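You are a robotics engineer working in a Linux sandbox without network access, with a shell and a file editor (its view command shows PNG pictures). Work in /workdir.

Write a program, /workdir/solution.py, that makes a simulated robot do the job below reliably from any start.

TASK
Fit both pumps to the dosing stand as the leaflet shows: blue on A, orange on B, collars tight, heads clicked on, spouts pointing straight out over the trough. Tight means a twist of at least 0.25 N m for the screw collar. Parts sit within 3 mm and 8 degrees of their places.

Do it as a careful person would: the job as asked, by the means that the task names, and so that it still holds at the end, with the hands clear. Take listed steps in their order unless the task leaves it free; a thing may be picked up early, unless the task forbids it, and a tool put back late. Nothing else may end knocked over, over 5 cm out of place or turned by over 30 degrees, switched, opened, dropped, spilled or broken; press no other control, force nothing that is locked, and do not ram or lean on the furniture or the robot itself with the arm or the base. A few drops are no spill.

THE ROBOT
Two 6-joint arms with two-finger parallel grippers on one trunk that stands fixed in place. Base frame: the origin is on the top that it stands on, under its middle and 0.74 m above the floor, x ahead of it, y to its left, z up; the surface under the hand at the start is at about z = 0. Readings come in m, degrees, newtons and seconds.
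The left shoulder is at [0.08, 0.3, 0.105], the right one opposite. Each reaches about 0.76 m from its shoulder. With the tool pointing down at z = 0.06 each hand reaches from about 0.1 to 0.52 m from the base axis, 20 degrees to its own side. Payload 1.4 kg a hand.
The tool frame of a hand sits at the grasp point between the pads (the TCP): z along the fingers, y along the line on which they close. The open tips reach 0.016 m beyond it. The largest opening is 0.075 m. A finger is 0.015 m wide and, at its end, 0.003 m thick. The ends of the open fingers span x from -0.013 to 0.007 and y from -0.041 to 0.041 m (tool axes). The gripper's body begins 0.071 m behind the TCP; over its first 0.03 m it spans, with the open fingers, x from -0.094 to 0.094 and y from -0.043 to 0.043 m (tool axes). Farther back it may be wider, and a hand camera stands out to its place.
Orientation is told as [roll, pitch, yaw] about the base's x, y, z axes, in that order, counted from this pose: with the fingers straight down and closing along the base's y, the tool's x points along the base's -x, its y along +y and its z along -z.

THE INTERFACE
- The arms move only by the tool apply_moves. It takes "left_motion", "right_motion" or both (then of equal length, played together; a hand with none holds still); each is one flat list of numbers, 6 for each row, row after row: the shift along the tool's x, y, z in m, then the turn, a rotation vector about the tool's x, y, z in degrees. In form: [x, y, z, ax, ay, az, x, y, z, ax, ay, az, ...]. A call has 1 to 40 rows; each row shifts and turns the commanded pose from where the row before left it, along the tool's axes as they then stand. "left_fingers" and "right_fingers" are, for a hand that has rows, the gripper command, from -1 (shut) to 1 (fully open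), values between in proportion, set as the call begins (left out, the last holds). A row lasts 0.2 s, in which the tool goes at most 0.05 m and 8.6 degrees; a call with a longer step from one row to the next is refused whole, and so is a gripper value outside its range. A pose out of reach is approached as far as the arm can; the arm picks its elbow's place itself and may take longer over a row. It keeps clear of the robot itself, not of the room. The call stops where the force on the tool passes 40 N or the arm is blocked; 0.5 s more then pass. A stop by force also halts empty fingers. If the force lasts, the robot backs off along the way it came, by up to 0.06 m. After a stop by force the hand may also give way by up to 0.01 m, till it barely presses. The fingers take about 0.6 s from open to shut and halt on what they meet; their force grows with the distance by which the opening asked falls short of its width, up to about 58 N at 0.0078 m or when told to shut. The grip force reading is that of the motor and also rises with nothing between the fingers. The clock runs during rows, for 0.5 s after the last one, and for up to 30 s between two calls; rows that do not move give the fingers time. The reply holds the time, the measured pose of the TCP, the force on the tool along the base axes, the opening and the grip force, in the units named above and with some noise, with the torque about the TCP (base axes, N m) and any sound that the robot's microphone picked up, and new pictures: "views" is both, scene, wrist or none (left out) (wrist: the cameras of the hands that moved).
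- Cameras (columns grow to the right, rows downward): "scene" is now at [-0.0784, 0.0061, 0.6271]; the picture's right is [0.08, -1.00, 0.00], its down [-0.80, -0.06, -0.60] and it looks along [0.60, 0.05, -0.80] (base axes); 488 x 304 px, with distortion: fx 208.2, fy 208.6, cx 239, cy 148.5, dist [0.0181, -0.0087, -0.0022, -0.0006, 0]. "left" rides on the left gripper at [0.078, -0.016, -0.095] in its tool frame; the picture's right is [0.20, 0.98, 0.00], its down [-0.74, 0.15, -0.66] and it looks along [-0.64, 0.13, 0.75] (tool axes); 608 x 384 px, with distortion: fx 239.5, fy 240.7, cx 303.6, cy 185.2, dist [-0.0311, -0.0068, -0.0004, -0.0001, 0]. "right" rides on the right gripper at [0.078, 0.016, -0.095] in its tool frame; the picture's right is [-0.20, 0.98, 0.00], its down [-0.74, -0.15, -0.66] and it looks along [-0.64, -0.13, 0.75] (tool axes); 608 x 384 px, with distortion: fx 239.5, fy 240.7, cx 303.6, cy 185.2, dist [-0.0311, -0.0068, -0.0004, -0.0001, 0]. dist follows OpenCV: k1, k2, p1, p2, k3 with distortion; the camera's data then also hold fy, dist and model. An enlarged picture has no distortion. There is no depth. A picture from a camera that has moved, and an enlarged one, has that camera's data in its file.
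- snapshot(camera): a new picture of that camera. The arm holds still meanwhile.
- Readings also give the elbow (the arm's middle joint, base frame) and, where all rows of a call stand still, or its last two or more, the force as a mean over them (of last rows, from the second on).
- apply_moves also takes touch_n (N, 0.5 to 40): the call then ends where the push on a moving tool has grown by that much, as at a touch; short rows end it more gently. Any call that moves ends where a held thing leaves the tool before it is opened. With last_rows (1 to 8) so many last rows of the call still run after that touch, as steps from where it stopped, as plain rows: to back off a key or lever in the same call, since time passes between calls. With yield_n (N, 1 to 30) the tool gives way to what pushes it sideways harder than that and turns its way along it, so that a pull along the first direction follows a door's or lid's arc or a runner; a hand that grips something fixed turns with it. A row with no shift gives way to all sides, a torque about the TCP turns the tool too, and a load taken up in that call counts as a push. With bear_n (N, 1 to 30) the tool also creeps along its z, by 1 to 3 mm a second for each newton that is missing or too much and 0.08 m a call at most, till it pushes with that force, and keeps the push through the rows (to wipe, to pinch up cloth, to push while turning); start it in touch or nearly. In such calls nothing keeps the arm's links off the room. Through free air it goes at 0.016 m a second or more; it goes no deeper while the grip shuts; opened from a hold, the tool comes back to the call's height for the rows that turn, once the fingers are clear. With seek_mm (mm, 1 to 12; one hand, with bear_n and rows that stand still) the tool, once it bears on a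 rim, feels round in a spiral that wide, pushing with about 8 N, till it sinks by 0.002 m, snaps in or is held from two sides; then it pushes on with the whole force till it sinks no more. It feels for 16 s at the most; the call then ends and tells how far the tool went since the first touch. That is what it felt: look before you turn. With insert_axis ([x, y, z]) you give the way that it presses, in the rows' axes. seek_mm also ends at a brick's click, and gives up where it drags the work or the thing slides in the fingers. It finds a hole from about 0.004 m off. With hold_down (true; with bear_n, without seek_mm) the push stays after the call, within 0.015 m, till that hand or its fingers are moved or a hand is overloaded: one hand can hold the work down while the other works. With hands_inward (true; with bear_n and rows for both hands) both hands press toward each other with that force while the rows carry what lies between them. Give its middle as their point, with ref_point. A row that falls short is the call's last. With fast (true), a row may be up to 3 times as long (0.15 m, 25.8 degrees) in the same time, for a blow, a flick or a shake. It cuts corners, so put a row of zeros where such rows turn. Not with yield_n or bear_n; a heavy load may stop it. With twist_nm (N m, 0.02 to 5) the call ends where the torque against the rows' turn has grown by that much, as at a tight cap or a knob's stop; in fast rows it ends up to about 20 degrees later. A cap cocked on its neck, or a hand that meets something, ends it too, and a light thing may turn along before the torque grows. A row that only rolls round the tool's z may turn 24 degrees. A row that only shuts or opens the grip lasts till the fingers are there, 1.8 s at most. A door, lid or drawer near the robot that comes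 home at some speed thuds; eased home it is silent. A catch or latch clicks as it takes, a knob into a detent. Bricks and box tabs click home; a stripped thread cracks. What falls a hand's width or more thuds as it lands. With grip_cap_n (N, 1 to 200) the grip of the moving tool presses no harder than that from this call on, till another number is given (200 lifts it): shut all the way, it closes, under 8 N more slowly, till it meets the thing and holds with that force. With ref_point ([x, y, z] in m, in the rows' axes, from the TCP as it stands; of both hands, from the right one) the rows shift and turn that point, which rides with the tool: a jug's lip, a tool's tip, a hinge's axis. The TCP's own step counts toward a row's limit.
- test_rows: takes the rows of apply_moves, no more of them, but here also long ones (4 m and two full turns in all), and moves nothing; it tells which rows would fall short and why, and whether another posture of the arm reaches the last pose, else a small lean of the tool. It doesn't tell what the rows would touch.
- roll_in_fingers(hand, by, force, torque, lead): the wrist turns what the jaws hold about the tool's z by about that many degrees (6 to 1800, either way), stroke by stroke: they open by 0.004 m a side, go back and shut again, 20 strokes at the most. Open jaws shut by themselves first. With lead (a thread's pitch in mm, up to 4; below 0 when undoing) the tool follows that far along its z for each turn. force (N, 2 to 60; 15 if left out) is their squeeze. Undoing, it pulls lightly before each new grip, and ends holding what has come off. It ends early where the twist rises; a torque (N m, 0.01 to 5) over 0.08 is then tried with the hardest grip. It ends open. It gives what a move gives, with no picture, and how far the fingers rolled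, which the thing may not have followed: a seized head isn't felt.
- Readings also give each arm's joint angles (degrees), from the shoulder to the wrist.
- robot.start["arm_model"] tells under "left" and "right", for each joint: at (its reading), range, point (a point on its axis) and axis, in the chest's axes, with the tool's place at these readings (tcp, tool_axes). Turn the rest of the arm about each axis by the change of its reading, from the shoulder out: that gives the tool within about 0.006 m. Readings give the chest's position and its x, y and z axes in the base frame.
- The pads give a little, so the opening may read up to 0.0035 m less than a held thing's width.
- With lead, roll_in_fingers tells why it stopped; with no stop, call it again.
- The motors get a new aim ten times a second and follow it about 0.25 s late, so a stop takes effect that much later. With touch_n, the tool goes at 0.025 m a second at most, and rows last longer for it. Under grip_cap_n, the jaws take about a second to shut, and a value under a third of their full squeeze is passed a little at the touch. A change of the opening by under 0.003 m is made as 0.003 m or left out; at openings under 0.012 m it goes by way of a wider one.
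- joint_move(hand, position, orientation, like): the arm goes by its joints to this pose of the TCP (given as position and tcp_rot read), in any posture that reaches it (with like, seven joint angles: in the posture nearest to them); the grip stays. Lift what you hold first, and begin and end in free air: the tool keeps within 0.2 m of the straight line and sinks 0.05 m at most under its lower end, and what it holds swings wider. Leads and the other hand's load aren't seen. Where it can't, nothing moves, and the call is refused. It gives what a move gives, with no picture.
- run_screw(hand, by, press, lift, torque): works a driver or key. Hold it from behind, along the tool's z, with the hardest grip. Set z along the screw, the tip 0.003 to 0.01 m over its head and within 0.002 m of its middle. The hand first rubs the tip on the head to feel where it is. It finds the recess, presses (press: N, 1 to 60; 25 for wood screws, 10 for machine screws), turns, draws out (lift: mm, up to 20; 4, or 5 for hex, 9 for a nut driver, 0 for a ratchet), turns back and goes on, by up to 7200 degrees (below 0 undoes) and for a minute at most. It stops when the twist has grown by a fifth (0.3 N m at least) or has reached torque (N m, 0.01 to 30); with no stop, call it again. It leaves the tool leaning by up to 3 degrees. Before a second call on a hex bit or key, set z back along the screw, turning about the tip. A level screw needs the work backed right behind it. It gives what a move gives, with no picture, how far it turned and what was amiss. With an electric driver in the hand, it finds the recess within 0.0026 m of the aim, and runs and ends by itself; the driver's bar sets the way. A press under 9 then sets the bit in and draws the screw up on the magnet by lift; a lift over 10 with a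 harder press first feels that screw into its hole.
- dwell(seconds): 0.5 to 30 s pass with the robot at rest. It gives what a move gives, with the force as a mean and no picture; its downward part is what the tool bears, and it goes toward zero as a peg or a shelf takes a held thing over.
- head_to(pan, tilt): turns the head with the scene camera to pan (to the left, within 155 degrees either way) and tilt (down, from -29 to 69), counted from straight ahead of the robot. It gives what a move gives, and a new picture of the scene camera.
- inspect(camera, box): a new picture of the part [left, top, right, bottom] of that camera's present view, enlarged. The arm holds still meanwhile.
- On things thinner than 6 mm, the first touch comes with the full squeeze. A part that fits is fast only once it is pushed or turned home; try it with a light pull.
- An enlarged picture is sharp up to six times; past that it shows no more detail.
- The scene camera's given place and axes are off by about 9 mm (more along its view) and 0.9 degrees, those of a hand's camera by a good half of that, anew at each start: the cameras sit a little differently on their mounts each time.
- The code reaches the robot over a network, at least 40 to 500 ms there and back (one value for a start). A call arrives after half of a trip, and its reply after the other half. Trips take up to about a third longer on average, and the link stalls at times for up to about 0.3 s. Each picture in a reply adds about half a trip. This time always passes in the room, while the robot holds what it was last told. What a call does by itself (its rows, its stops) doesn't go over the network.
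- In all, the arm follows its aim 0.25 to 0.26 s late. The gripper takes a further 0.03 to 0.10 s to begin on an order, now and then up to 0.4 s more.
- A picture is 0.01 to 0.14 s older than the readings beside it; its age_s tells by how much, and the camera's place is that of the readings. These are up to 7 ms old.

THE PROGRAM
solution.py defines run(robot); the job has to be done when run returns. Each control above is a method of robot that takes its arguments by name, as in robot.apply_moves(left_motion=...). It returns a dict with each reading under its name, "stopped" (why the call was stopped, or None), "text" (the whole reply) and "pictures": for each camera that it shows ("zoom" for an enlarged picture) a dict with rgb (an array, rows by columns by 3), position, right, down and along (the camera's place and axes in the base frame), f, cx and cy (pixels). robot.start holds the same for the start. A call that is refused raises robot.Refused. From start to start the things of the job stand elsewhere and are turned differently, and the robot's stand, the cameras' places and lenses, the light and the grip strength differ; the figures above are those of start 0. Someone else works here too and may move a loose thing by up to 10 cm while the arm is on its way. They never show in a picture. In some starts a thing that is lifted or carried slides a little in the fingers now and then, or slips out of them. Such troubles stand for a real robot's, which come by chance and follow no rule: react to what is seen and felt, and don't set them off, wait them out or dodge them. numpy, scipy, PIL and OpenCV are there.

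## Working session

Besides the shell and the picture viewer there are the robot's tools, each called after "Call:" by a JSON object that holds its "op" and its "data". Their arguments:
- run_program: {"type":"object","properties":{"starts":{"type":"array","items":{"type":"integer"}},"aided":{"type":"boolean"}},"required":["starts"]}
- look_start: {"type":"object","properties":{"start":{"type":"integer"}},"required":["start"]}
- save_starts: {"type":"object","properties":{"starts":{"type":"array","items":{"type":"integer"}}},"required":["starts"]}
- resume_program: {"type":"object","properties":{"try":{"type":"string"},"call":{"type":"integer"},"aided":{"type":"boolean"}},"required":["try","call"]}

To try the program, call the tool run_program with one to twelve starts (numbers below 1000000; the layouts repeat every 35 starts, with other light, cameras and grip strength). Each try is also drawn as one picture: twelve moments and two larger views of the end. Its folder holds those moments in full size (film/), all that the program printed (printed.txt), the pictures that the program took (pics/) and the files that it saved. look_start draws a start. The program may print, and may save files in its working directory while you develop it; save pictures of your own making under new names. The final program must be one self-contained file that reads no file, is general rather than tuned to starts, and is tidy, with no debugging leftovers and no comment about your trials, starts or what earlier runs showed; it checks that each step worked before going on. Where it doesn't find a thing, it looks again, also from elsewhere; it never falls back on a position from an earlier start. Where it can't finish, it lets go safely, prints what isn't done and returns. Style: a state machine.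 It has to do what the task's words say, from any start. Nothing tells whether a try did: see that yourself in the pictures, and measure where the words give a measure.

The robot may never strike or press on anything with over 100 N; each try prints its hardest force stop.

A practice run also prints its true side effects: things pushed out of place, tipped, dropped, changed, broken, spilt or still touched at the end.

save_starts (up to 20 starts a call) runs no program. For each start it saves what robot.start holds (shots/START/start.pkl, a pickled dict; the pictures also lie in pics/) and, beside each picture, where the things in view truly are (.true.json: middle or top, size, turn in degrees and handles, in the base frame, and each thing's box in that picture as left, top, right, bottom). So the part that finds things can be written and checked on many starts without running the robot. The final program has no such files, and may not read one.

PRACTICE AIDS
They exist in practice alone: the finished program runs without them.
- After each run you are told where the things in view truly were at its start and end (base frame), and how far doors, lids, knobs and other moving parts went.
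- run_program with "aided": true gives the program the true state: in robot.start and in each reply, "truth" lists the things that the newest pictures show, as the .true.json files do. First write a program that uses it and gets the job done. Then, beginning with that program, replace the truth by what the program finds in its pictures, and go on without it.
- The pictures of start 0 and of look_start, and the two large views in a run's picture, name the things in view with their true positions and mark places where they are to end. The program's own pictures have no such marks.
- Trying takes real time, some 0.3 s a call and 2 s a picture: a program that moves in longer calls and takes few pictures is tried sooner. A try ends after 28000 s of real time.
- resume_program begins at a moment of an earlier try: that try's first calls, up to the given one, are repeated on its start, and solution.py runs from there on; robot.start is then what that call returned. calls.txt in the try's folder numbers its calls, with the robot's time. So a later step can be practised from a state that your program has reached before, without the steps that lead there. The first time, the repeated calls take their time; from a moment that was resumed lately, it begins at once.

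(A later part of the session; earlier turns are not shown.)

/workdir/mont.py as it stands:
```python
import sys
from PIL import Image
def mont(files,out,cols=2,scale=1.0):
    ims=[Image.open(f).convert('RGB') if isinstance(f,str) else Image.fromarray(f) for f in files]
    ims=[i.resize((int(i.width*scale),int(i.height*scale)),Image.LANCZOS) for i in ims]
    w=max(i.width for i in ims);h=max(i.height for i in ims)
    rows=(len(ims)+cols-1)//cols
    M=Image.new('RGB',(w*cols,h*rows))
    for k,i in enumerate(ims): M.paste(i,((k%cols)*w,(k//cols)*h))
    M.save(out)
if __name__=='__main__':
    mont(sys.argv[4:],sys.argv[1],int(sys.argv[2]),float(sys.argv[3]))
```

```bash
cd /workdir; cat src/30_vision.py src/35_finder.py
```

```text
# ---------------------------------------------------------------- pictures

class View:
    """A picture with its lens. Poses that its methods take are in the camera's frame."""

    def __init__(self, picture, camera=None):
        self.camera = camera
        self.rgb = cv2.GaussianBlur(np.asarray(picture['rgb'], np.float32), (0, 0), 0.7)
        self.height, self.width = self.rgb.shape[:2]
        self.focal = np.array([picture['f'], picture.get('fy', picture['f'])], float)
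        self.centre = np.array([picture['cx'], picture['cy']], float) - 0.5
        self.dist = np.asarray(picture.get('dist', np.zeros(5)), float)
        axes = np.array([picture['right'], picture['down'], picture['along']], float).T
        self.told = frame(Rotation.from_matrix(axes).as_matrix(), picture['position'])
        self.blurred = {}

    @property
    def pose(self):
        return self.camera.pose

    def pixels(self, points):
        flat = points[..., :2] / np.maximum(points[..., 2:], 1e-3)
        if self.dist.any():
            k1, k2, p1, p2, k3 = self.dist
            x, y = np.clip(flat[..., 0], -2, 2), np.clip(flat[..., 1], -2, 2)
            r2 = np.minimum(x * x + y * y, 2.8)
            flat = flat * (1 + r2 * (k1 + r2 * (k2 + r2 * k3)))[..., None] + np.stack(
                [2 * p1 * x * y + p2 * (r2 + 2 * x * x), p1 * (r2 + 2 * y * y) + 2 * p2 * x * y], -1)
        return flat * self.focal + self.centre

    def within(self, pixels, border=0):
        return ((pixels >= border) & (pixels <= [self.width - 1 - border, self.height - 1 - border])).all(-1)

    def ground(self, pixels, z):
        """The points of the room at height z that show at these pixels."""
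        rays = np.ones(pixels.shape[:-1] + (3,))
        rays[..., :2] = (pixels - self.centre) / self.focal
        for _ in range(4 * self.dist.any()):
            rays[..., :2] += (pixels - self.pixels(rays)) / self.focal
        rays = rays @ self.pose[:3, :3].T
        return self.pose[:3, 3] + rays * (z - self.pose[2, 3]) / np.minimum(rays[..., 2:], -1e-3)

    def contrasts(self, blur):
        """For each paint, an image that is higher on that paint."""
        if blur not in self.blurred:
            logs = np.log(self.rgb + 10)
            self.blurred[blur] = cv2.GaussianBlur(logs, (0, 0), blur) @ CONTRAST.T
        return self.blurred[blur]

    def step_across(self, pixels, normals, paints, reach):
        """How clearly, up to 1, each paint ends within reach of its pixel."""
        image = self.contrasts(round(0.3 + 0.35 * reach, 1))
        sides = []
        for sign in (-1, 1):
            at = np.rint(pixels + sign * reach * normals).astype(np.int32)
            sides.append(image[np.clip(at[..., 1], 0, self.height - 1),
                               np.clip(at[..., 0], 0, self.width - 1), paints])
        return np.clip(sides[0] - sides[1], -0.3, 1.0) * self.within(pixels)

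    def faces(self, shape, pose):
        """The triangles of a shape that face the camera."""
        eye = inverse(pose)[:3, 3]
        front = ((eye - shape.triangles[:, 0]) * shape.facing).sum(1) > 0
        triangles = carry(pose, shape.triangles[front])
        return triangles[triangles[:, :, 2].min(1) > 0.005]

    def cover(self, bodies, grow=0):
        """The mask of the pixels that the bodies (shape, pose) fill."""
        mask = np.zeros((self.height, self.width), np.uint8)
        for shape, pose in bodies:
            corners = np.clip(self.pixels(self.faces(shape, pose)), -5000, 5000)
            for triangle in np.rint(corners * 16).astype(np.int32):
                cv2.fillConvexPoly(mask, triangle, 1, shift=4)
        return cv2.dilate(mask, np.ones((2 * grow + 1,) * 2, np.uint8)) > 0

    def hidden(self, points, bodies):
        """Which of the points lie behind one of the bodies (shape, pose)."""
        result = np.zeros(len(points), bool)
        depth = length(points)
        rays = points / depth[:, None]
        for shape, pose in bodies:
            middle = carry(pose, shape.middle)
            near = np.flatnonzero(~result & (length(np.cross(rays, middle)) < shape.radius)
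                                  & (depth > length(middle) - shape.radius))
            if not len(near):
                continue
            a, b, c = self.faces(shape, pose).transpose(1, 0, 2)
            through = np.ones((len(near), len(a)), bool)
            for p, q in ((a, b), (b, c), (c, a)):
                through &= rays[near] @ np.cross(p, q).T <= 0
            ray, face = np.nonzero(through)
            normal = np.cross(b - a, c - a)[face]
            hit = (normal * a[face]).sum(1) / np.minimum((normal * rays[near[ray]]).sum(1), -1e-15)
            result[near[ray[hit < depth[near[ray]] - 1.2 * MM]]] = True
        return result


class Edges:
    """The visible edge samples of one body in one view, and the picture's edges near them."""

    def __init__(self, view, shape, pose, others=(), limit=400):
        index, outline, paint = shape.edges_from(inverse(pose)[:3, 3])
        points = carry(pose, shape.points[index])
        pixels = view.pixels(points)
        along = view.pixels(points + shape.tangents[index] @ pose[:3, :3].T) - pixels
        keep = np.flatnonzero(view.within(pixels, 3) & (points[:, 2] > 0.02))
        framed = max(len(keep), 1) / max(len(index), 1)
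        run = np.cumsum(length(along[keep]))
        if len(keep):
            keep = keep[np.diff(run // max(2.0, run[-1] / (2 * limit)), prepend=-1) > 0]
        keep = keep[~view.hidden(points[keep], [(shape, pose)])]
        self.expected = max(len(keep), 1) / framed
        keep = keep[~view.hidden(points[keep], others)]
        bulge = unit(shape.normals[index[keep]].sum(1)) @ pose[:3, :3].T
        outward = view.pixels(points[keep] + bulge * MM) - pixels[keep]
        normals = unit(along[keep] @ [[0, -1], [1, 0]])
        self.normals = normals * np.where((normals * outward).sum(1) < 0, -1, 1)[:, None]
        self.view, self.index, self.points = view, index[keep], shape.points[index[keep]]
        self.pixels, self.outline, self.paint = pixels[keep], outline[keep], paint[keep]

    def probe(self, reach):
        """Finds the best edges of the picture along each sample's normal."""
        steps = np.arange(-int(reach) - 4, int(reach) + 5)
        if not len(self.points):
            self.offsets = self.scores = np.zeros((0, 1))
            return
        line = self.pixels[:, None] + steps[:, None] * self.normals[:, None]
        beside = (self.normals @ [[0, 1], [-1, 0]])[:, None]
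        colours = np.mean([cv2.remap(self.view.rgb, (line + side * beside).astype(np.float32), None,
                                     cv2.INTER_LINEAR, borderMode=cv2.BORDER_REPLICATE)
                           for side in (-1.2, 0, 1.2)], 0)
        slope = length(colours[:, 3:-1] - colours[:, 1:-3])
        before, here, after = slope[:, :-2], slope[:, 1:-1], slope[:, 2:]
        logs = np.log(colours + 10)
        change = logs[:, 1:-5] - logs[:, 5:-1]
        painted = np.clip(np.einsum('nkc,nc->nk', change, CONTRAST[self.paint]), 0, 1) ** 2
        plain = np.clip(length(change) / 0.35, 0, 1) ** 2
        score = np.where(self.outline[:, None], np.maximum(painted, 0.15 * plain), 0.4 * plain)
        score = score * ((here >= before) & (here > after))
        offset = steps[3:-3] + np.clip(0.5 * (after - before) / np.maximum(2 * here - before - after, 1e-3), -1, 1)
        best = np.argsort(-score, 1)[:, :5]
        self.offsets = np.take_along_axis(offset, best, 1)
        self.scores = np.take_along_axis(score, best, 1)

    def moved(self, pose):
        """How far along its normal each sample lies from where it was probed."""
        return ((self.view.pixels(carry(pose, self.points)) - self.pixels) * self.normals).sum(1)

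    def pull(self, moved, spread):
        """The distance from each sample to the edge that it likely belongs to, and how likely."""
        gaps = self.offsets - moved[:, None]
        odds = self.scores * np.exp(-0.5 * (gaps / spread) ** 2)
        total = odds.sum(1)
        return (odds * gaps).sum(1) / (total + 1e-9), total / (total + 0.2)

    def slopes(self, pose):
        """How each sample moves along its normal with a twist of the body."""
        points = carry(pose, self.points)
        here = self.view.pixels(points)
        pushes = np.stack([((self.view.pixels(points + 1e-5 * axis) - here) * self.normals).sum(1)
                           for axis in pose[:3, :3].T], 1) * 1e5
        return np.hstack([pushes, np.cross(self.points, pushes)])


class Fit:
    """Twists bodies (shape, pose in the camera's frame) until their edges lie on the picture's.

    prior is the covariance of all their twists; reaches are the search widths of the rounds, in pixels.
    """

    def __init__(self, view, bodies, others, prior, reaches, start=None):
        count = len(bodies)
        twists = np.zeros((count, 6)) if start is None else start.reshape(count, 6)
        firmness = inverse(prior)
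        for reach in reaches:
            placed = [(shape, pose @ nudge(twist)) for (shape, pose), twist in zip(bodies, twists)]
            self.edges = [Edges(view, *placed[k], placed[:k] + placed[k + 1:] + others) for k in range(count)]
            slopes = [edges.slopes(pose) for edges, (_, pose) in zip(self.edges, placed)]
            for edges in self.edges:
                edges.probe(reach)
            for spread in np.geomspace(reach / 2, max(reach / 6, 1.0), 8):
                information, pull = firmness.copy(), -firmness @ twists.ravel()
                self.odds = []
                for k, edges in enumerate(self.edges):
                    gaps, odds = edges.pull(edges.moved(bodies[k][1] @ nudge(twists[k])), spread)
                    # Samples of one body err together, so many of them count as fewer.
                    weighted = slopes[k].T * odds / (0.5 + len(odds) / 150) / max(spread / 2, 1.0)
                    own = slice(6 * k, 6 * k + 6)
                    information[own, own] += weighted @ slopes[k]
                    pull[own] += weighted @ gaps
                    self.odds.append(odds)
                twists = twists + np.linalg.solve(information, pull).reshape(count, 6)
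        self.twists = twists.ravel()
        self.covariance = inverse(information)
        self.strain = np.sqrt(self.twists @ firmness @ self.twists)
        self.poses = [pose @ nudge(twist) for (_, pose), twist in zip(bodies, twists)]
        self.hits = np.array([(odds > 0.2).sum() for odds in self.odds])
        self.support = self.hits / np.maximum([len(odds) for odds in self.odds], 1)


def narrowing(reach, last=4.0):
    """Search widths from this one down to the last."""
    reach = max(reach, 1.5 * last)
    return np.geomspace(reach, last, int(np.ceil(np.log2(reach / last))) + 1)


def best_fit(view, bodies, others, prior):
    """A fit whose search is as wide as the prior is vague; a wide one is tried from several starts."""
    edges = [Edges(view, *body, bodies[:k] + bodies[k + 1:] + others, 100) for k, body in enumerate(bodies)]
    slopes = block_diag(*[e.slopes(pose) for e, (_, pose) in zip(edges, bodies)])
    reach = min(2.5 * np.percentile(np.sqrt(((slopes @ prior) * slopes).sum(1)), 90), 60) if len(slopes) else 0
    fits = [Fit(view, bodies, others, prior, narrowing(reach))]
    if reach > 14:
        starts = np.random.default_rng(0).normal(size=(600, len(prior))) @ np.linalg.cholesky(prior).T
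        scores = np.zeros(len(starts))
        for e, (_, pose), twists in zip(edges, bodies, starts.reshape(len(starts), -1, 1, 6).swapaxes(0, 1)):
            points = e.points[e.outline]
            pixels = view.pixels(carry(pose, points + twists[..., :3] + np.cross(twists[..., 3:], points)))
            scores += view.step_across(pixels, e.normals[e.outline], e.paint[e.outline], round(reach / 6)).sum(1)
        fits += [Fit(view, bodies, others, prior, narrowing(reach / 2), starts[k])
                 for k in np.argsort(-scores)[:1 if fits[0].support.min() > 0.85 else 4]]
    return max(fits, key=lambda fit: np.concatenate([[0], *fit.odds]).mean() - 0.004 * fit.strain)
# ---------------------------------------------------------------- finding things in a picture

def outline_of(view, shape, pose, limit=110):
    """Pixels, outward normals and paints along a body's outline, hidden stretches included."""
    index, outline, paint = shape.edges_from(inverse(pose)[:3, 3])
    keep = np.flatnonzero(outline)
    keep = keep[::1 + len(keep) // limit]
    points = carry(pose, shape.points[index[keep]])
    outward = unit(np.cross(shape.tangents[index[keep]] @ pose[:3, :3].T, points))
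    outward *= np.sign((outward * (shape.normals[index[keep]].sum(1) @ pose[:3, :3].T)).sum(1))[:, None]
    pixels = view.pixels(points)
    return pixels, unit(view.pixels(points + outward * MM) - pixels), paint[keep]


def find_fixture(view, kind, xs, ys, yaws, others=()):
    """The pose of a thing that stands flat on the table within these ranges, and its support."""
    to_camera = inverse(view.pose)
    others = [(shape, to_camera @ pose) for shape, pose in others]
    blocked = view.cover(others)
    cell = grid(*[np.arange(-2, 3) * 0.01] * 2, [0.0])
    trials = []
    for x, y, yaw in grid(np.arange(*xs, 0.05), np.arange(*ys, 0.05), np.arange(*yaws, 6) * DEG):
        pixels, normals, paints = outline_of(view, kind.shape, to_camera @ on_table(x, y, yaw))
        spots = view.pixels(carry(to_camera, cell + (x, y, 0.03)))
        pixels = pixels + (spots - spots[len(cell) // 2])[:, None]
        steps = view.step_across(pixels, normals, paints, view.focal[0] * 0.012)
        scores = np.where(sample(blocked, pixels), 0.3, steps).mean(1)
        trials.append((scores.max(), on_table(*(cell[scores.argmax(), :2] + (x, y)), yaw)))
    trials.sort(key=lambda trial: -trial[0])
    prior = np.diag([0.02, 0.02, 0.01, 0.01, 0.01, 0.15]) ** 2
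    fits = [Fit(view, [(kind.shape, to_camera @ pose)], others, prior, (10, 5, 3)) for _, pose in trials[:8]]
    best = max(fits, key=lambda fit: fit.odds[0].sum() / (len(fit.odds[0]) + 20))
    return view.pose @ best.poses[0], best.support[0]


def sample(mask, pixels):
    at = np.rint(pixels).astype(np.int32)
    return mask[np.clip(at[..., 1], 0, mask.shape[0] - 1), np.clip(at[..., 0], 0, mask.shape[1] - 1)]


class Sighting:
    """A part as found in one picture: its pose in the room and how well it explains the picture."""

    def __init__(self, score, pose, covariance):
        self.score, self.pose, self.covariance = score, pose, covariance


class Search:
    """Looks for loose parts in one view, among the known bodies (shape, pose) that may hide them."""

    def __init__(self, view, known, ground):
        self.view, self.ground = view, ground
        self.to_camera = inverse(view.pose)
        self.known = [(shape, self.to_camera @ pose) for shape, pose in known]
        rows, columns = np.mgrid[0:view.height:4, 0:view.width:4]
        spots = view.ground(np.stack([columns, rows], -1).reshape(-1, 2) + 1.5, 0.021)
        size = (view.width, view.height)
        blocked = view.hidden(carry(self.to_camera, spots), self.known).reshape(rows.shape)
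        self.blocked = cv2.resize(blocked.astype(np.float32), size) > 0.5
        nearby = (spots[:, 0] > 0.0) & (spots[:, 0] < 0.7) & (np.abs(spots[:, 1]) < 0.66)
        self.open = (cv2.resize(nearby.reshape(rows.shape).astype(np.float32), size) > 0.5) & ~self.blocked
        logs = np.log(view.rgb + 10)
        redness, blueness = logs[..., 0] - logs[..., 1], logs[..., 2] - logs[..., 0]
        table = self.open if self.open.sum() > 100 else np.ones_like(self.open)
        self.masks = {ORANGE: redness > np.clip(np.percentile(redness[table], 80) + 0.2, 0.36, 0.56),
                      BLUE: blueness > np.clip(np.percentile(blueness[table], 90) + 0.25, 0.3, 0.5)}

    def scale(self, point):
        """Pixels for a metre at that point of the room."""
        return self.view.focal[0] / max(carry(self.to_camera, point)[2], 0.03)

    def patches(self, paint):
        """Where something of this paint shows: a pixel and a mask (none for black) for each place."""
        if paint == BLACK:
            return [(pixel, None) for pixel in self.dark_spots()]
        mask = cv2.morphologyEx(self.masks[paint].astype(np.uint8), cv2.MORPH_CLOSE, np.ones((3, 3), np.uint8))
        count, labels, stats, middles = cv2.connectedComponentsWithStats(mask)
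        seen = np.bincount(labels[self.open], minlength=count)
        found = []
        for k in np.argsort(-seen[1:])[:8] + 1:
            area = seen[k] / self.scale(self.view.ground(middles[k], 0.02)) ** 2
            if area > (7 * MM) ** 2 and seen[k] > max(12, 0.25 * stats[k, cv2.CC_STAT_AREA]):
                found.append((middles[k], labels == k))
        return found

    def dark_spots(self):
        """The pixels where a collar's width of the table is darker than all round it."""
        spots = grid(np.arange(0.0, 0.7, 0.003), np.arange(-0.66, 0.66, 0.003), [0.02])
        points = carry(self.to_camera, spots).reshape(len(np.unique(spots[:, 0])), -1, 3)
        pixels = self.view.pixels(points)
        valid = (self.view.within(pixels) & (points[..., 2] > 0.03) & sample(self.open, pixels)).astype(np.float32)
        dark = sample(self.view.contrasts(1.0)[..., BLACK], pixels)
        away = length(grid(*[np.arange(-13, 14) * 3.0] * 2)).reshape(27, 27)
        shares, means = [], []
        for area in (away < 21, (away > 28) & (away < 39)):
            shares.append(cv2.filter2D(valid, -1, area / area.sum()))
            means.append(cv2.filter2D(dark * valid, -1, area / area.sum()) / np.maximum(shares[-1], 0.01))
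        depth = (means[0] - means[1]) * (shares[0] > 0.45) * (shares[1] > 0.3)
        peaks = (depth >= cv2.dilate(depth, np.ones((15, 15), np.uint8))) & (depth > 0.45)
        return pixels[peaks][np.argsort(-depth[peaks])[:5]]

    def resting(self, kind, rotation, pixel):
        """The pose in which a part, so turned, shows at that pixel and lies on what is under it."""
        offsets = (kind.shape.points[::9] - kind.anchor) @ rotation.T
        lowest = self.view.ground(pixel, -offsets[:, 2].min())
        upward = (self.view.pose[:3, 3] - lowest) / (self.view.pose[2, 3] - lowest[2])
        spots = lowest + np.linspace(0, BOARD_TOP, 9)[:, None] * upward
        points = spots[:, None] + offsets
        free = (points[..., 2] - self.ground(points)).min(1) > -0.6 * MM
        return frame(rotation, spots[free.argmax()] - rotation @ kind.anchor)

    def guesses(self, kind, pixel):
        """The likeliest poses of a part near that pixel, for each way it may lie."""
        step = max(3 * MM * self.scale(self.view.ground(pixel, 0.02)), 1.5)
        shifts = grid(*[np.arange(-5, 6) * step] * 2)
        for rest, count, oddness in kind.rests:
            height = BOARD_TOP / 2 - ((kind.shape.corners - kind.anchor) @ rest.T)[:, 2].min()
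            spot = self.view.ground(pixel, height)
            trials = []
            for yaw in np.arange(count) * 2 * np.pi / count:
                rotation = turn(EZ * yaw) @ rest
                pose = self.to_camera @ frame(rotation, spot - rotation @ kind.anchor)
                pixels, normals, paints = outline_of(self.view, kind.shape, pose)
                pixels = pixels + shifts[:, None]
                steps = self.view.step_across(pixels, normals, paints, round(max(step, 2.0)))
                scores = np.where(sample(self.blocked, pixels), 0.35, steps).mean(1)
                trials.append((scores.max(), rotation, pixel + shifts[scores.argmax()]))
            scores = np.array([trial[0] for trial in trials])
            peaks = (scores >= np.roll(scores, 1)) & (scores >= np.roll(scores, -1)) & (scores > 0.15)
            for k in [k for k in np.argsort(-scores) if peaks[k]][:2]:
                yield self.resting(kind, *trials[k][1:]), oddness

    def settle(self, kind, pose, reach):
        """Fits a part that lies about so; its height stays close to the one at which it rests."""
        spread = np.zeros((6, 6))
        spread[:3, :3] = pose[:3, :3].T * (0.01, 0.01, 0.002)
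        spread[3:, 3:] = np.eye(3) * 0.25
        spread[:3, 3:] = np.cross(kind.anchor, spread[3:, 3:]).T
        return Fit(self.view, [(kind.shape, self.to_camera @ pose)], self.known, spread @ spread.T,
                   narrowing(reach * self.scale(pose[:3, 3]), 3.0))

    def blackness(self, filled):
        """The share of these pixels that is far darker than the table about them."""
        about = cv2.dilate(filled.astype(np.uint8), np.ones((int(np.sqrt(filled.sum())) | 1,) * 2, np.uint8)) > 0
        inside, about = filled & self.open, about & ~filled & self.open
        if not inside.any() or not about.any():
            return 0.0
        light = self.view.rgb.max(2)
        return (light[inside] < 0.58 * np.percentile(light[about], 65)).mean()

    def rate(self, kind, fit, patch):
        edges = fit.edges[0]
        if len(edges.points) < 15:
            return 0.0
        filled = self.view.cover([(kind.shape, fit.poses[0])])
        outer = edges.outline & ~sample(filled, edges.pixels + 2.5 * edges.normals)
        sharp = self.view.step_across(edges.pixels[outer], edges.normals[outer], edges.paint[outer], 2)
        score = 0.5 * sharp.sum() / (outer.sum() + 2) + 0.5 * fit.support[0]
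        if patch is None:
            score *= self.blackness(filled)
        else:
            filled = cv2.dilate(filled.astype(np.uint8), np.ones((3, 3), np.uint8)) > 0
            score *= (patch & filled & self.open).sum() / (patch & self.open).sum()
        return score * (0.7 + 0.3 * min(1.0, 1.3 * len(edges.points) / edges.expected))

    def sighting(self, kind, pixel, patch):
        """The pose of a part of this kind that best explains a patch, if any."""
        trials = []
        for pose, oddness in self.guesses(kind, pixel):
            fit = self.settle(kind, pose, 7 * MM)
            trials.append((self.rate(kind, fit, patch) - oddness, fit))
        if not trials:
            return None
        score, fit = max(trials, key=lambda trial: trial[0])
        pixel = self.view.pixels(carry(fit.poses[0], kind.anchor))
        fit = self.settle(kind, self.resting(kind, (self.view.pose @ fit.poses[0])[:3, :3], pixel), 0)
        return Sighting(score, self.view.pose @ fit.poses[0], fit.covariance)
```

```bash
cd /workdir; cat src/40_belief.py src/45_arm.py; cat dev.py build.py off.py
```

```text
# ---------------------------------------------------------------- where everything is believed to be

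def spread_of(millimetres, degrees):
    """The covariance of a twist with these deviations (one number, or one for each axis)."""
    return np.diag(np.concatenate([np.ones(3) * millimetres * MM, np.ones(3) * degrees * DEG]) ** 2)


class Room:
    """The base frame. It keeps one Kalman filter over all the places in it: cameras, arms and things."""

    pose = np.eye(4)

    def __init__(self):
        self.room = self
        self.covariance = np.zeros((0, 0))
        self.places = []

    def gain(self):
        return np.zeros((6, len(self.covariance)))

    def join(self, place, covariance):
        start = len(self.covariance)
        self.covariance = block_diag(self.covariance, covariance)
        self.places.append(place)
        return slice(start, len(self.covariance))

    def learn(self, gains, prior, values, posterior):
        """Takes in a measurement of the numbers that these gains give, told as its prior and posterior."""
        weights = self.covariance @ gains.T @ inverse(prior)
        covariance = self.covariance - weights @ (prior - posterior) @ weights.T
        self.covariance = (covariance + covariance.T) / 2
        change = weights @ values
        for place in self.places:
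            place.correct(change[place.span])

    def measure(self, gains, values, noise):
        """Takes in a plain measurement with that covariance."""
        prior = gains @ self.covariance @ gains.T + noise
        self.learn(gains, prior, values, 0 * prior)


class Place:
    """A frame whose pose on its parent is uncertain."""

    def __init__(self, parent, local, covariance):
        self.room, self.parent, self.local = parent.room, parent, local
        self.span = self.room.join(self, covariance)

    @property
    def pose(self):
        return self.parent.pose @ self.local

    def own_gain(self):
        return np.eye(6)

    def gain(self):
        """How this frame twists with each number of the filter."""
        gain = transfer(inverse(self.local)) @ self.parent.gain()
        gain[:, self.span] += self.own_gain()
        return gain

    def gain_from(self, other):
        return self.gain() - transfer(inverse(self.pose) @ other.pose) @ other.gain()

    def correct(self, change):
        self.local = self.local @ nudge(change)

    def loosen(self, covariance, kept=1.0):
        """Adds doubt, and keeps only that share of the old one."""
        self.room.covariance[self.span] *= kept
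        self.room.covariance[:, self.span] *= kept
        self.room.covariance[self.span, self.span] += covariance

    def put(self, parent, local, covariance):
        self.parent, self.local = parent, local
        self.loosen(covariance, 0.0)

    def remap(self, gain):
        mapping = np.eye(len(self.room.covariance))
        mapping[self.span] = gain
        self.room.covariance = mapping @ self.room.covariance @ mapping.T

    def attach(self, parent):
        """Changes the parent and stays where it is."""
        self.remap(self.gain_from(parent))
        self.parent, self.local = parent, inverse(parent.pose) @ self.pose

    def reframe(self, change):
        """Moves the frame on a body that looks the same afterwards."""
        self.remap(transfer(inverse(change)) @ self.gain_from(self.parent))
        self.local = self.local @ change


class Linkage(Place):
    """An arm from foot to tool. Each joint is off its reading by a fixed angle and by its sag."""

    def __init__(self, foot):
        super().__init__(foot, np.eye(4), np.diag([0.03] * 6 + [0.001, 0.005, 0.005, 0.02, 0.02, 0.001]) ** 2)
        self.errors = np.zeros(12)
        self.joints = np.zeros(6)

    def error(self, joints):
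        return self.errors[:6] + self.errors[6:] * weight_torques(joints)

    def links(self, joints):
        return link_poses(joints + self.error(joints))

    def set(self, joints):
        self.joints = joints
        self.local = self.links(joints)[-1]

    def own_gain(self):
        links = inverse(self.local) @ self.links(self.joints)
        slopes = np.array([transfer(link)[:, 3:] @ axis for link, axis in zip(links, JOINT_AXES)]).T
        return np.hstack([slopes, slopes * weight_torques(self.joints)])

    def correct(self, change):
        self.errors = self.errors + change
        self.set(self.joints)


class Thing(Place):
    """Something that can be seen. It counts only while it is known where it is."""

    def __init__(self, parent, kind, name):
        super().__init__(parent, np.eye(4), spread_of(0.01, 0.01))
        self.kind, self.name = kind, name
        self.known = False

    @property
    def body(self):
        return self.kind.shape, self.pose

    @property
    def corners(self):
        return carry(self.pose, self.kind.shape.corners[::5])

    @contextlib.contextmanager
    def supposed(self, pose):
        """For trying things out: meanwhile it lies so."""
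        local, self.local = self.local, inverse(self.parent.pose) @ pose
        try:
            yield
        finally:
            self.local = local
# ---------------------------------------------------------------- cameras and arms

class Setback(Exception):
    """A step did not go as it should."""


class Camera(Place):
    def __init__(self, robot, name, lens, parent, local, covariance, arm=None):
        super().__init__(parent, local, covariance)
        self.robot, self.name, self.lens, self.arm = robot, name, lens, arm
        self.told_mount = local
        lens.camera = self

    def take(self, points=None):
        """A new view: the whole one, or enlarged to what holds these points of the room."""
        if points is None:
            view = View(self.robot.snapshot(camera=self.name)['pictures'][self.name], self)
        else:
            view = View(self.robot.inspect(camera=self.name, box=self.box(points))['pictures']['zoom'], self)
        if self.arm:
            self.arm.take_in_pose(view.told @ inverse(self.told_mount))
        return view

    def box(self, points):
        size = np.array([self.lens.width, self.lens.height])
        pixels = np.clip(self.lens.pixels(carry(inverse(self.pose), points)), 0, size)
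        half = size / 2 * np.clip((np.ptp(pixels, axis=0) / size).max() * 1.2 + 0.03, 1 / 6, 0.95)
        middle = np.clip((pixels.min(0) + pixels.max(0)) / 2, half, size - half)
        return np.clip([middle - half, middle + half], 0, size).ravel().tolist()


class Arm:
    """Moves one arm. Its poses are true ones, as far as the cameras have shown them; postures are as read."""

    WANDER = spread_of(1.0, 0.25)
    JITTER = spread_of(0.12, 0.08)
    FRICTION = np.array([0.14, 0.36, 0.42, 0.38, 0.3, 0.3]) * DEG

    def __init__(self, robot, room, name):
        self.robot, self.name, self.side = robot, name, SIDES[name]
        self.mounting = shift(0.06, 0.3 * self.side)
        self.foot = Place(room, self.mounting, spread_of(2.5, 0.6))
        self.linkage = Linkage(self.foot)
        self.flange = Place(self.linkage, np.eye(4), spread_of(3, 1.7))
        self.tool = Place(self.flange, np.eye(4), self.WANDER)
        self.fingers = [Thing(self.tool, finger_kind(side), 'finger') for side in (1, -1)]
        self.load = None
        self.take_in(robot.start)
        self.aim = self.reading
        lens = View(robot.start['pictures'][name])
        self.camera = Camera(robot, name, lens, self.tool, inverse(self.reading) @ lens.told,
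                             spread_of(np.array([3, 3, 6]), 0.45), self)

    @property
    def joints(self):
        return self.linkage.joints

    def take_in(self, reply):
        tilt = Rotation.from_euler('xyz', reply[self.name + '_tcp_rot'], degrees=True).as_matrix()
        self.take_in_pose(frame(tilt, reply[self.name + '_position']) @ TOOL_DOWN)
        self.opening = reply[self.name + '_width']
        self.force = np.array(reply[self.name + '_ft_force'])
        self.moment = np.array(reply[self.name + '_moment'])
        for side, finger in zip((1, -1), self.fingers):
            finger.local = shift(y=side * self.opening / 2)

    def take_in_pose(self, reading):
        self.reading = reading
        joints = solve_joints(inverse(self.mounting) @ reading)
        joints = np.where(np.isnan(joints), self.joints, joints)
        kept = np.exp(-length(joints - self.joints))
        self.tool.local = nudge(twist_of(self.tool.local) * kept)
        self.tool.loosen(self.WANDER * (1 - kept ** 2) + self.JITTER, kept)
        self.linkage.set(joints)

    def postures(self, poses):
        """The postures that bring the tool truly to these poses."""
        joints = solve_joints(inverse(self.foot.pose) @ poses @ inverse(self.flange.local @ self.tool.local))
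        return joints - self.linkage.error(joints - self.linkage.errors[:6])

    def links(self, postures):
        links = self.foot.pose @ self.linkage.links(postures)
        links[-1] = links[-1] @ self.flange.local @ self.tool.local
        return links

    def casings(self, camera):
        """What of this arm, fingers aside, may hide things from that camera."""
        links = self.links(self.joints)
        bodies = [(PALM, links[-1])] + [(shape, links[k]) for k, shape in LINK_CASINGS.items()]
        return bodies[:3] if camera is self.camera else bodies + [(HAND_CASING, links[-1])]

    def balls(self, postures, opening):
        """Centres (for each posture) and radii of balls that fill the hand and the forearm."""
        links = self.links(postures)
        sets = [(links[-1], jaw_balls(opening)), (links[-1], HAND_BALLS * (1, self.side, 1, 1))]
        sets += [(links[k], balls) for k, balls in LINK_BALLS.items()]
        return (np.concatenate([carry(link, balls[:, :3]) for link, balls in sets], -2),
                np.concatenate([balls[:, 3] for _, balls in sets]))

    def send(self, aims, opening=None, **options):
        """One call, with a row for each of these commanded poses."""
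        rows = []
        for before, after in zip([self.aim, *aims], aims):
            rows += (twist_of(inverse(before) @ after) / (1, 1, 1, DEG, DEG, DEG)).round(7).tolist()
        options[self.name + '_motion'] = rows
        if opening is not None:
            options[self.name + '_fingers'] = float(np.clip(2 * opening / WIDEST - 1, -1, 1))
        try:
            reply = self.robot.apply_moves(**options)
        except self.robot.Refused as refusal:
            raise Setback(f'a move was refused: {refusal}') from refusal
        self.take_in(reply)
        self.aim = self.reading if reply['stopped'] or {'bear_n', 'yield_n'} & set(options) else aims[-1]
        return reply

    def aims_for(self, postures):
        """Commanded poses that lead these postures by what friction holds the joints back."""
        ways = [np.zeros(6)]
        for step in np.diff([self.joints, *postures], axis=0):
            ways.append(np.clip(ways[-1] + step / (0.15 * DEG), -1, 1))
        aims = [self.aim]
        for aim in self.mounting @ link_poses(postures + self.FRICTION * ways[1:])[-1]:
            aims += steps_between(aims[-1], aim, 48 * MM, 8.3 * DEG)
        return aims[1:]

    def drive(self, postures, **options):
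        """Goes through the postures, one a row. Tells why it was stopped, if it was."""
        postures = np.asarray(postures)
        if joint_room(postures).min() < min(joint_room(self.joints), 0) - DEG:
            raise Setback('a pose is out of reach')
        aims = self.aims_for(postures)
        for first in range(0, len(aims), 40):
            stopped = self.send(aims[first:first + 40], **options)['stopped']
            if stopped:
                return stopped
        miss = twist_of(inverse(self.mounting @ link_poses(postures[-1])[-1]) @ self.reading)
        self.aim = self.aim @ nudge(miss * (0.9, 0.9, 0.9, 0.5, 0.5, 0.5))
        return None

    def glide(self, pose, stride=12 * MM, **options):
        """Takes the tool straight to that pose. Tells why it was stopped, if it was."""
        return self.drive(self.postures(np.array(steps_between(self.tool.pose, pose, stride, 4 * DEG))), **options)

    def settle(self, pose, tolerance=0.8 * MM, point=np.zeros(3)):
        """Glides there, and again, until that point of the tool is close enough; height counts less."""
        for _ in range(6):
            miss = (carry(pose, point) - carry(self.tool.pose, point)) * (1, 1, 0.6)
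            if length(miss) < tolerance and length(turn_of(inverse(pose) @ self.tool.pose)) < 0.8 * DEG:
                return
            stopped = self.glide(pose)
            if stopped:
                raise Setback(f'the {self.name} hand was stopped: {stopped}')

    def set_jaws(self, opening, force=200):
        return self.send([self.aim] * 2, opening, grip_cap_n=force)
# ---- development harness
import sys,os,time,pickle,io,json,glob,traceback
sys.path.insert(0,'/workdir')
np.set_printoptions(precision=1,suppress=True,linewidth=200)
CFG=json.load(open('/workdir/cfg.json'))
LOG=open('log.txt','w')
def log(*a): print(*a,file=LOG,flush=True)
U=np.array([MM]*3+[DEG]*3)
class Tap:
    def __init__(s,robot): s._r=robot; s.start=robot.start; s.Refused=robot.Refused; s.n=0; s.t=0; s.truth={}; s.last=robot.start
    def __getattr__(s,n):
        fn=getattr(s._r,n)
        def g(**k):
            r=fn(**k); s.n+=1; s.t=r.get('time_s',s.t); s.last=r
            if r.get('truth'): s.truth=r['truth']
            extra=[l for l in r['text'].split('\n') if not l.startswith(('left_','right_','time_s','chest','head pan','left joints','right joints'))] if n not in('inspect','snapshot') else []
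            if extra or r['stopped']: log(f'   [{s.n}] {n}',{a:b for a,b in k.items() if 'motion' not in a},r['stopped'],' | '.join(extra))
            return r
        return g
def overlay(view,bodies,others=()):
    im=cv2.resize(np.clip(view.rgb,0,255).astype(np.uint8),None,fx=1.5,fy=1.5,interpolation=cv2.INTER_CUBIC)
    for k,(sh,P) in enumerate(bodies):
        e=Edges(view,sh,P,[b for j,b in enumerate(bodies) if j!=k]+list(others))
        for u,o in zip(e.pixels,e.outline):
            x,y=np.rint((u+0.5)*1.5-0.5).astype(int); cv2.circle(im,(int(x),int(y)),1,(0,255,0) if o else (255,0,255),-1)
    return im
_refine=Scene.refine
def refine(self,view,things):
    rel=lambda:{t:inverse(view.pose)@t.pose for t in things}
    a=rel(); v=_refine(self,view,things); b=rel(); n=self.camera.robot.n
    bad=[t.name for t in v if not v[t]]
    big=[f'{t.name}{twist_of(inverse(a[t])@b[t])[:5]/U[:5]}' for t in v if v[t] and (length(twist_of(inverse(a[t])@b[t])[:5]/U[:5])>2.5 and t is getattr(JOB,'part',None) or t.parent is not self.room and t.name!='finger' and length(twist_of(inverse(a[t])@b[t])[:5]/U[:5])>1)]
    log(f'   [{n}] see {view.camera.name} f{view.focal[0]:.0f} ok {len(v)-len(bad)}',*(['MISS',bad] if bad else []),*big)
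    C=inverse(view.pose)
    cv2.imwrite(f'o{n:03d}.jpg',overlay(view,[(t.kind.shape,C@t.pose) for t in things],[(s,C@p) for s,p in self.bodies(view.camera,things)])[...,::-1])
    return v
Scene.refine=refine
JOB=None
class Pk(pickle.Pickler):
    def persistent_id(s,o):
        if isinstance(o,Tap): return 'robot'
        if isinstance(o,type) and globals().get(o.__name__) is o and o.__module__==Job.__module__: return o.__name__
class Up(pickle.Unpickler):
    def persistent_load(s,i): return s.robot if i=='robot' else globals()[i]
def where(job):
    o=''
    if job.step and job.part and job.part.parent is not job.scene.room: o+=f' part-seat {twist_of(inverse(job.step.seat)@job.part.pose)/U}'
    if job.arm: o+=f' w {job.arm.opening*1000:.1f} F {job.arm.force}'
    return o
def run(robot):
    global JOB
    robot=Tap(robot); t0=time.time()
    if robot.start['time_s']>0:
        start=os.getcwd().split('start')[-1].split('_')[0]
        f=glob.glob(f"/workdir/runs/{CFG['from']}_start{start}/k{CFG['call']:03d}_*.pkl")
        f=max(f,key=os.path.getmtime) if 'state' not in CFG else [x for x in f if CFG['state'] in x][0]
        u=Up(open(f,'rb')); u.robot=robot; job=u.load(); robot.n=CFG['call']
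        for a in job.scene.arms: a.take_in(robot.start)
    else: job=Job(robot)
    JOB=job
    if CFG.get('patch'): exec(open('/workdir/'+CFG['patch']).read(),globals())
    try:
      while job.state:
        name=job.state.__name__
        log(f'[{robot.n}] t={robot.t:.0f} cpu={time.process_time():.0f} {name.upper()} {job.step}'+where(job))
        if name=='approach': p=job.plan; log('   plan',p.arm.name,'cost %.1f'%p.cost,'at',p.grips.middle[:3,3]*1000,'lean %.0f'%(np.arctan2(-p.tool[2,0],-p.tool[2,2])/DEG),'aside' if p.aside is not None else '')
        if name in CFG.get('keep',[]) or name.startswith('fit'):
            with open(f'k{robot.n:03d}_{name}.pkl','wb') as f: Pk(f).dump(job)
        if f'{name} {job.step}'.startswith(CFG.get('stop','#')): break
        job.advance()
    except Exception as e:
        log(traceback.format_exc()); print('CRASH',repr(e))
    log('end',robot.n,robot.t,'wall %.0f'%(time.time()-t0))
import glob,sys
src='\n\n'.join(open(f).read().strip('\n')+'\n' for f in sorted(glob.glob('/workdir/src/*.py')))
open('/workdir/lib.py','w').write(src)
if len(sys.argv)>1:
    extra='' if sys.argv[1]=='final' else '\n\n'+open(sys.argv[1]).read()
    open('/workdir/solution.py','w').write(src+extra)
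from dbg import *
import lib,pickle,glob,time,sys
class Up(pickle.Unpickler):
    def persistent_load(s,i): return None if i=='robot' else getattr(lib,i)
def job(run,start,k=''):
    return Up(open(sorted(glob.glob(f'/workdir/runs/{run}_start{start}/k{k}*.pkl'))[0],'rb')).load()
def lean(p): return np.arctan2(-p.tool[2,0],-p.tool[2,2])/DEG
```

```bash
cd /workdir; for s in 2 0; do echo == $s; grep -v "see .* ok [0-9]*$" runs/015_start$s/log.txt | grep -v "SCREW" | cut -c1-220 | tail -62; done
```

```text
== 2
   [171] see left f836 ok 3 collar[ 0.1 -0.  -1.   0.1  0. ]
   [220] apply_moves {'twist_nm': 0.25} stopped in row 4 (left hand): the torque grew by the amount asked; the commanded pose is now the measured one stopped in row 4 (left hand): the torque grew by the amount asked; the
[220] t=388 cpu=34 TIGHTEN the collar of the blue pump part-seat [ 0.5 -0.1  0.4 -0.2  0.1 -1. ] w 46.7 F [-1.1  1.3  0.3]
M [ 12. -19.  28.] [-1.4 -1.7  1. ]
M [20. -9. 56.] [ 1.5 -5.1  3. ]
M [ 26. -13.  59.] [ 0.3 -5.   1.8]
M [ 10. -15.  69.] [-4.2  1.2  0.6]
   [228] see left f874 ok 5 blue barrel[ 1.7 -1.4  0.2  0.1  0. ] collar[ 1.  -1.  -0.2  0.2 -0.1]
[229] t=394 cpu=35 CHOOSE the collar of the blue pump part-seat [-0.1  0.3  0.  -0.  -0.1 -0.5] w 57.9 F [-3.4  4.2 -3.7]
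[229] t=394 cpu=35 APPROACH the collar of the orange pump w 25.1 F [-0.1  3.  -2.7]
   plan right cost 0.2 at [ 0.   0.  13.5] lean 32 
   [233] see right f240 ok 6 collar[ 0.7  0.1 -1.  -0.1  0.2]
[235] t=413 cpu=35 GRASP the collar of the orange pump w 57.1 F [ 0.7 -0.1  1.9]
   [241] see right f924 ok 1 collar[ 0.6 -0.6 -0.4  0.3 -0.2]
[241] t=419 cpu=36 CARRY the collar of the orange pump part-seat [-158.2 -130.9  -53.6   20.6   -2.5  165.3] w 46.9 F [-0.5 -1.7 -4. ]
[244] t=423 cpu=36 FIT_COLLAR the collar of the orange pump part-seat [ 0.9  2.  84.5  0.4  0.3  0.2] w 46.9 F [-0.2  0.9  0.9]
lowered 0.041499999999999995  part-seat [ 2.  -2.  47.5 -0.7 -0.9 -0. ] w 46.9 F [0.2 3.3 4.8]
lowered 0.02  part-seat [ 7.  -5.2 46.7 -3.6 -4.2 -0. ] w 46.7 F [-1.4 -4.8 15.3]
   [255] see right f385 ok 7 blue barrel[ 1.2  0.7 -2.3  0.4  0.8] orange barrel[ 0.7  0.9 -0.6  0.4  0.9] collar[ 1.1  0.8 -2.3  0.3  0.9]
[262] t=439 cpu=37 RELEASE the collar of the orange pump part-seat [-1.6  1.   7.2  1.5  1.8 -0. ] w 43.2 F [ 2.4  4.1 -2.9]
   [264] see right f842 ok 3 collar[-0.3  0.2  1.  -0.3 -1. ]
[265] t=440 cpu=37 TAKE_COLLAR the collar of the orange pump part-seat [-0.6 -0.2  8.5 -0.2 -0.4  0.4] w 57.3 F [ 1.   1.5 -0.2]
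   [272] see right f752 ok 5 collar[ 1.  -0.2  0.1 -0.   0.1]
   [280] see right f732 ok 5 collar[ 0.4  0.1 -0.8 -0.2  0.3]
   [287] see right f740 ok 5 collar[ 0.5 -0.  -1.  -0.1  0.2]
   [294] see right f753 ok 5 collar[ 0.  -0.3 -1.  -0.1  0.1]
   [301] see right f778 ok 5 collar[ 0.7 -0.1 -1.1 -0.1  0.1]
   [308] see right f788 ok 5 collar[ 0.4 -0.  -1.  -0.1  0.1]
   [316] see right f804 ok 5 collar[-0.  -0.6 -0.8 -0.1  0.1]
   [333] see right f831 ok 4 collar[-0.1 -0.3 -1.1 -0.1  0.1]
   [340] see right f850 ok 4 collar[-0.5 -1.2 -1.4 -0.1 -0.1] collar[-0.1 -1.5 -1.7 -0.1 -0.3]
   [342] see right f856 ok 1 MISS ['collar']
   [345] apply_moves {'twist_nm': 0.25} stopped in row 30 (right hand): the torque grew by the amount asked; the commanded pose is now the measured one stopped in row 30 (right hand): the torque grew by the amount asked;
[345] t=627 cpu=45 TIGHTEN the collar of the orange pump part-seat [-0.7 -0.4  1.3 -0.2 -0.1  3.5] w 46.6 F [0.2 1.6 1.5]
M [15.  8. 27.] [ 0.5 -3.6  0.2]
M [40. 20. 61.] [ 2.5 -6.8  1.1]
   [351] see right f790 ok 4 collar[ 0.1  0.2 -1.8 -1.8  0.1]
   [352] see scene f1272 ok 2 collar[ 0.1 -1.3  0.   0.6 -0.5]
[352] t=632 cpu=45 CHOOSE the collar of the orange pump part-seat [-0.4 -0.4 -0.7 -0.9 -0.7  3.5] w 57.4 F [-1.1 -4.4 -4.9]
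[352] t=632 cpu=46 APPROACH the ring of the blue pump w 57.4 F [-1.1 -4.4 -4.9]
   plan right cost 0.2 at [ 0.   0.  12.5] lean 24 
   [355] see right f240 ok 4 collar[-0.4  0.9  0.4 -0.2 -0.2]
[357] t=644 cpu=46 GRASP the ring of the blue pump w 35.5 F [0.7 3.3 1.4]
   [367] see right f1401 ok 0 MISS ['blue ring']
Traceback (most recent call last):
  File "solution.py", line 1836, in run
    job.advance()
    ~~~~~~~~~~~^^
  File "solution.py", line 1547, in advance
    self.state = self.state()
                 ~~~~~~~~~~^^
  File "solution.py", line 1595, in grasp
    self.find_in_hand(2.0, 5.0)
    ~~~~~~~~~~~~~~~~~^^^^^^^^^^
  File "solution.py", line 1736, in find_in_hand
    self.expect(self.scene.refine(view, [part]), part)
    ~~~~~~~~~~~^^^^^^^^^^^^^^^^^^^^^^^^^^^^^^^^^^^^^^^
  File "solution.py", line 1742, in expect
    raise Setback(f'the {thing.name} is not where it was')
<run_path>.Setback: the blue ring is not where it was

end 367 652.3 wall 1066
== 0
[1] t=1 cpu=1 BEGIN None
[26] t=69 cpu=21 CHOOSE None
[26] t=69 cpu=21 APPROACH the barrel of the blue pump w 74.9 F [ 0.6 -0.4  0.4]
   plan left cost 1.0 at [ 0.  0. 28.] lean 72 
   [30] see left f240 ok 3 blue barrel[-6.3 -1.6 -2.6  0.3 -0.2]
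[32] t=87 cpu=22 GRASP the barrel of the blue pump w 25.0 F [-4.6  0.2  0. ]
   [44] see left f294 ok 1 blue barrel[ 0.3 -0.3 -0.7  0.  -0.6]
[44] t=99 cpu=22 CARRY the barrel of the blue pump part-seat [-127.9  314.8  -58.7  -38.1  -77.7  -34.4] w 14.0 F [-5.6 -1.4 -2.1]
[47] t=109 cpu=22 FIT_BARREL the barrel of the blue pump part-seat [ -2.4   3.8 103.6   0.7   0.9  -0.1] w 14.0 F [ 0.3 -1.5  2.3]
[56] t=120 cpu=22 RELEASE the barrel of the blue pump part-seat [ 1.4 -0.5  2.8 -0.1 -0.4  0. ] w 14.3 F [0.1 0.5 2. ]
   [59] see left f469 ok 5 blue barrel[-0.1 -1.6  0.6 -0.1  0. ]
[60] t=123 cpu=23 CHOOSE the barrel of the blue pump part-seat [ 0.3 -0.1  0.5  0.1 -0.   0.2] w 25.2 F [ 1.1 -0.3 -3. ]
[60] t=123 cpu=23 APPROACH the barrel of the orange pump w 74.9 F [ 1.2 -0.2 -1.1]
   plan right cost 0.6 at [ 0.  0. 28.] lean 72 
   [65] see right f240 ok 6 orange barrel[ 1.6  3.  -2.5 -0.4 -0.7]
[67] t=147 cpu=24 GRASP the barrel of the orange pump w 25.2 F [-1.8 -0.9  1.4]
   [73] see right f284 ok 1 orange barrel[-0.2  0.2 -1.2 -0.6 -1.2]
[73] t=154 cpu=24 CARRY the barrel of the orange pump part-seat [234.2 101.4 -53.7 -28.8 -81.2 -31.5] w 14.3 F [ 2.4 -1.1 -2.9]
   [75] see right f288 ok 1 orange barrel[-0.2  0.1 -0.1  0.8  0.9]
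[76] t=162 cpu=24 FIT_BARREL the barrel of the orange pump part-seat [ -2.4  -2.7 106.3   0.2   0.    0.3] w 14.0 F [-0.1  1.3  3. ]
[85] t=173 cpu=25 RELEASE the barrel of the orange pump part-seat [ 0.4 -0.3  2.2  0.1  0.  -0.3] w 14.0 F [ 1.2 -0.2  1.8]
   [88] see right f438 ok 4 orange barrel[ 0.3  1.4  0.6 -0.1 -0. ]
[89] t=176 cpu=25 CHOOSE the barrel of the orange pump part-seat [-0.6 -0.7  0.4 -0.1  0.1 -0.2] w 25.2 F [-2.5 -2.  -3.7]
[89] t=176 cpu=25 APPROACH the collar of the blue pump w 25.2 F [-2.5 -2.  -3.7]
   plan right cost 0.2 at [ 0.   0.  13.5] lean 32 
   [92] see right f240 ok 3 MISS ['collar', 'right board']
Traceback (most recent call last):
  File "solution.py", line 1836, in run
    job.advance()
    ~~~~~~~~~~~^^
  File "solution.py", line 1547, in advance
    self.state = self.state()
                 ~~~~~~~~~~^^
  File "solution.py", line 1579, in approach
    self.expect(self.scene.look(arm.camera))
    ~~~~~~~~~~~^^^^^^^^^^^^^^^^^^^^^^^^^^^^^
  File "solution.py", line 1742, in expect
    raise Setback(f'the {thing.name} is not where it was')
<run_path>.Setback: the collar is not where it was

end 92 184.0 wall 277
```

```bash
cd /workdir; for s in 1 3; do echo == $s; cat runs/015_start$s/log.txt | cut -c1-200 | tail -22; done; ls runs/015_start1 runs/015_start3 | tr '\n' ' '
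```

```text
== 1
   [19] see scene f1527 ok 1
   [20] see scene f1524 ok 1
   [21] see scene f1532 ok 4
   [22] see scene f1522 ok 1
   [24] see left f240 ok 10
   [26] see left f240 ok 10
   [29] see right f240 ok 10
   [31] see right f240 ok 8
[31] t=67 cpu=23 CHOOSE None
Traceback (most recent call last):
  File "solution.py", line 1836, in run
    job.advance()
    ~~~~~~~~~~~^^
  File "solution.py", line 1547, in advance
    self.state = self.state()
                 ~~~~~~~~~~^^
  File "solution.py", line 1569, in choose
    self.part = min((part for part in parts if plans[part]), key=lambda part: plans[part].cost)
                ~~~^^^^^^^^^^^^^^^^^^^^^^^^^^^^^^^^^^^^^^^^^^^^^^^^^^^^^^^^^^^^^^^^^^^^^^^^^^^^
ValueError: min() iterable argument is empty

end 31 67.4 wall 104
== 3
[43] t=106 cpu=22 CARRY the barrel of the blue pump part-seat [-184.2  -16.6  -47.2   -2.2  -83.9   -8.7] w 14.0 F [ 0.2 -0.3 -2.1]
   [45] see left f303 ok 1 blue barrel[ 0.9  1.3  0.   2.5 -1.5]
   [46] see left f240 ok 3
[46] t=114 cpu=22 FIT_BARREL the barrel of the blue pump part-seat [ -0.6   0.3 105.9   2.   -0.8  -2.1] w 14.0 F [-0.7 -2.   1.6]
   [51] see left f573 ok 4
[54] t=126 cpu=22 RELEASE the barrel of the blue pump part-seat [ 0.7  0.3  1.8 -0.  -0.  -0. ] w 14.0 F [0.  0.7 1.7]
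   [57] see left f507 ok 5 blue barrel[-0.9 -0.2  0.8 -0.3  0.2]
   [58] see scene f1302 ok 2
[58] t=129 cpu=23 CHOOSE the barrel of the blue pump part-seat [-0.4 -0.1  0.4 -0.3  0.   0.4] w 25.0 F [-2.1  0.7 -3.1]
Traceback (most recent call last):
  File "solution.py", line 1836, in run
    job.advance()
    ~~~~~~~~~~~^^
  File "solution.py", line 1547, in advance
    self.state = self.state()
                 ~~~~~~~~~~^^
  File "solution.py", line 1569, in choose
    self.part = min((part for part in parts if plans[part]), key=lambda part: plans[part].cost)
                ~~~^^^^^^^^^^^^^^^^^^^^^^^^^^^^^^^^^^^^^^^^^^^^^^^^^^^^^^^^^^^^^^^^^^^^^^^^^^^^
ValueError: min() iterable argument is empty

end 58 129.3 wall 184
runs/015_start1: calls.txt film film.png k031_choose.pkl log.txt o001.jpg o006.jpg o009.jpg o010.jpg o011.jpg o012.jpg o013.jpg o014.jpg o015.jpg o016.jpg o017.jpg o018.jpg o019.jpg o020.jpg o021.jpg o022.jpg o024.jpg o026.jpg o029.jpg o031.jpg pics printed.txt solution.py  runs/015_start3: calls.txt film film.png k026_choose.pkl k046_fit_barrel.pkl k058_choose.pkl log.txt o001.jpg o006.jpg o009.jpg o010.jpg o011.jpg o012.jpg o013.jpg o014.jpg o015.jpg o016.jpg o017.jpg o019.jpg o021.jpg o024.jpg o026.jpg o030.jpg o031.jpg o034.jpg o043.jpg o045.jpg o046.jpg o051.jpg o057.jpg o058.jpg pics printed.txt solution.py 
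```

```bash
cd /workdir; rm -f v/a.png; ls runs/015_start2/o3[56]*; python3 mont.py v/a.png 3 0.55 runs/015_start2/o356.jpg runs/015_start2/o359.jpg runs/015_start2/o367.jpg runs/015_start2/o247.jpg runs/015_start2/o255.jpg runs/015_start2/o342.jpg 2>&1 | tail -3; ls runs/015_start2/o2[45]*;  ls runs/015_start0/o0[6-9]*
```

```text
runs/015_start2/o351.jpg
runs/015_start2/o352.jpg
runs/015_start2/o355.jpg
runs/015_start2/o356.jpg
runs/015_start2/o359.jpg
runs/015_start2/o367.jpg
runs/015_start2/o241.jpg
runs/015_start2/o243.jpg
runs/015_start2/o244.jpg
runs/015_start2/o246.jpg
runs/015_start2/o247.jpg
runs/015_start2/o255.jpg
runs/015_start2/o256.jpg
runs/015_start0/o060.jpg
runs/015_start0/o065.jpg
runs/015_start0/o066.jpg
runs/015_start0/o069.jpg
runs/015_start0/o073.jpg
runs/015_start0/o075.jpg
runs/015_start0/o076.jpg
runs/015_start0/o080.jpg
runs/015_start0/o088.jpg
runs/015_start0/o089.jpg
runs/015_start0/o092.jpg
```

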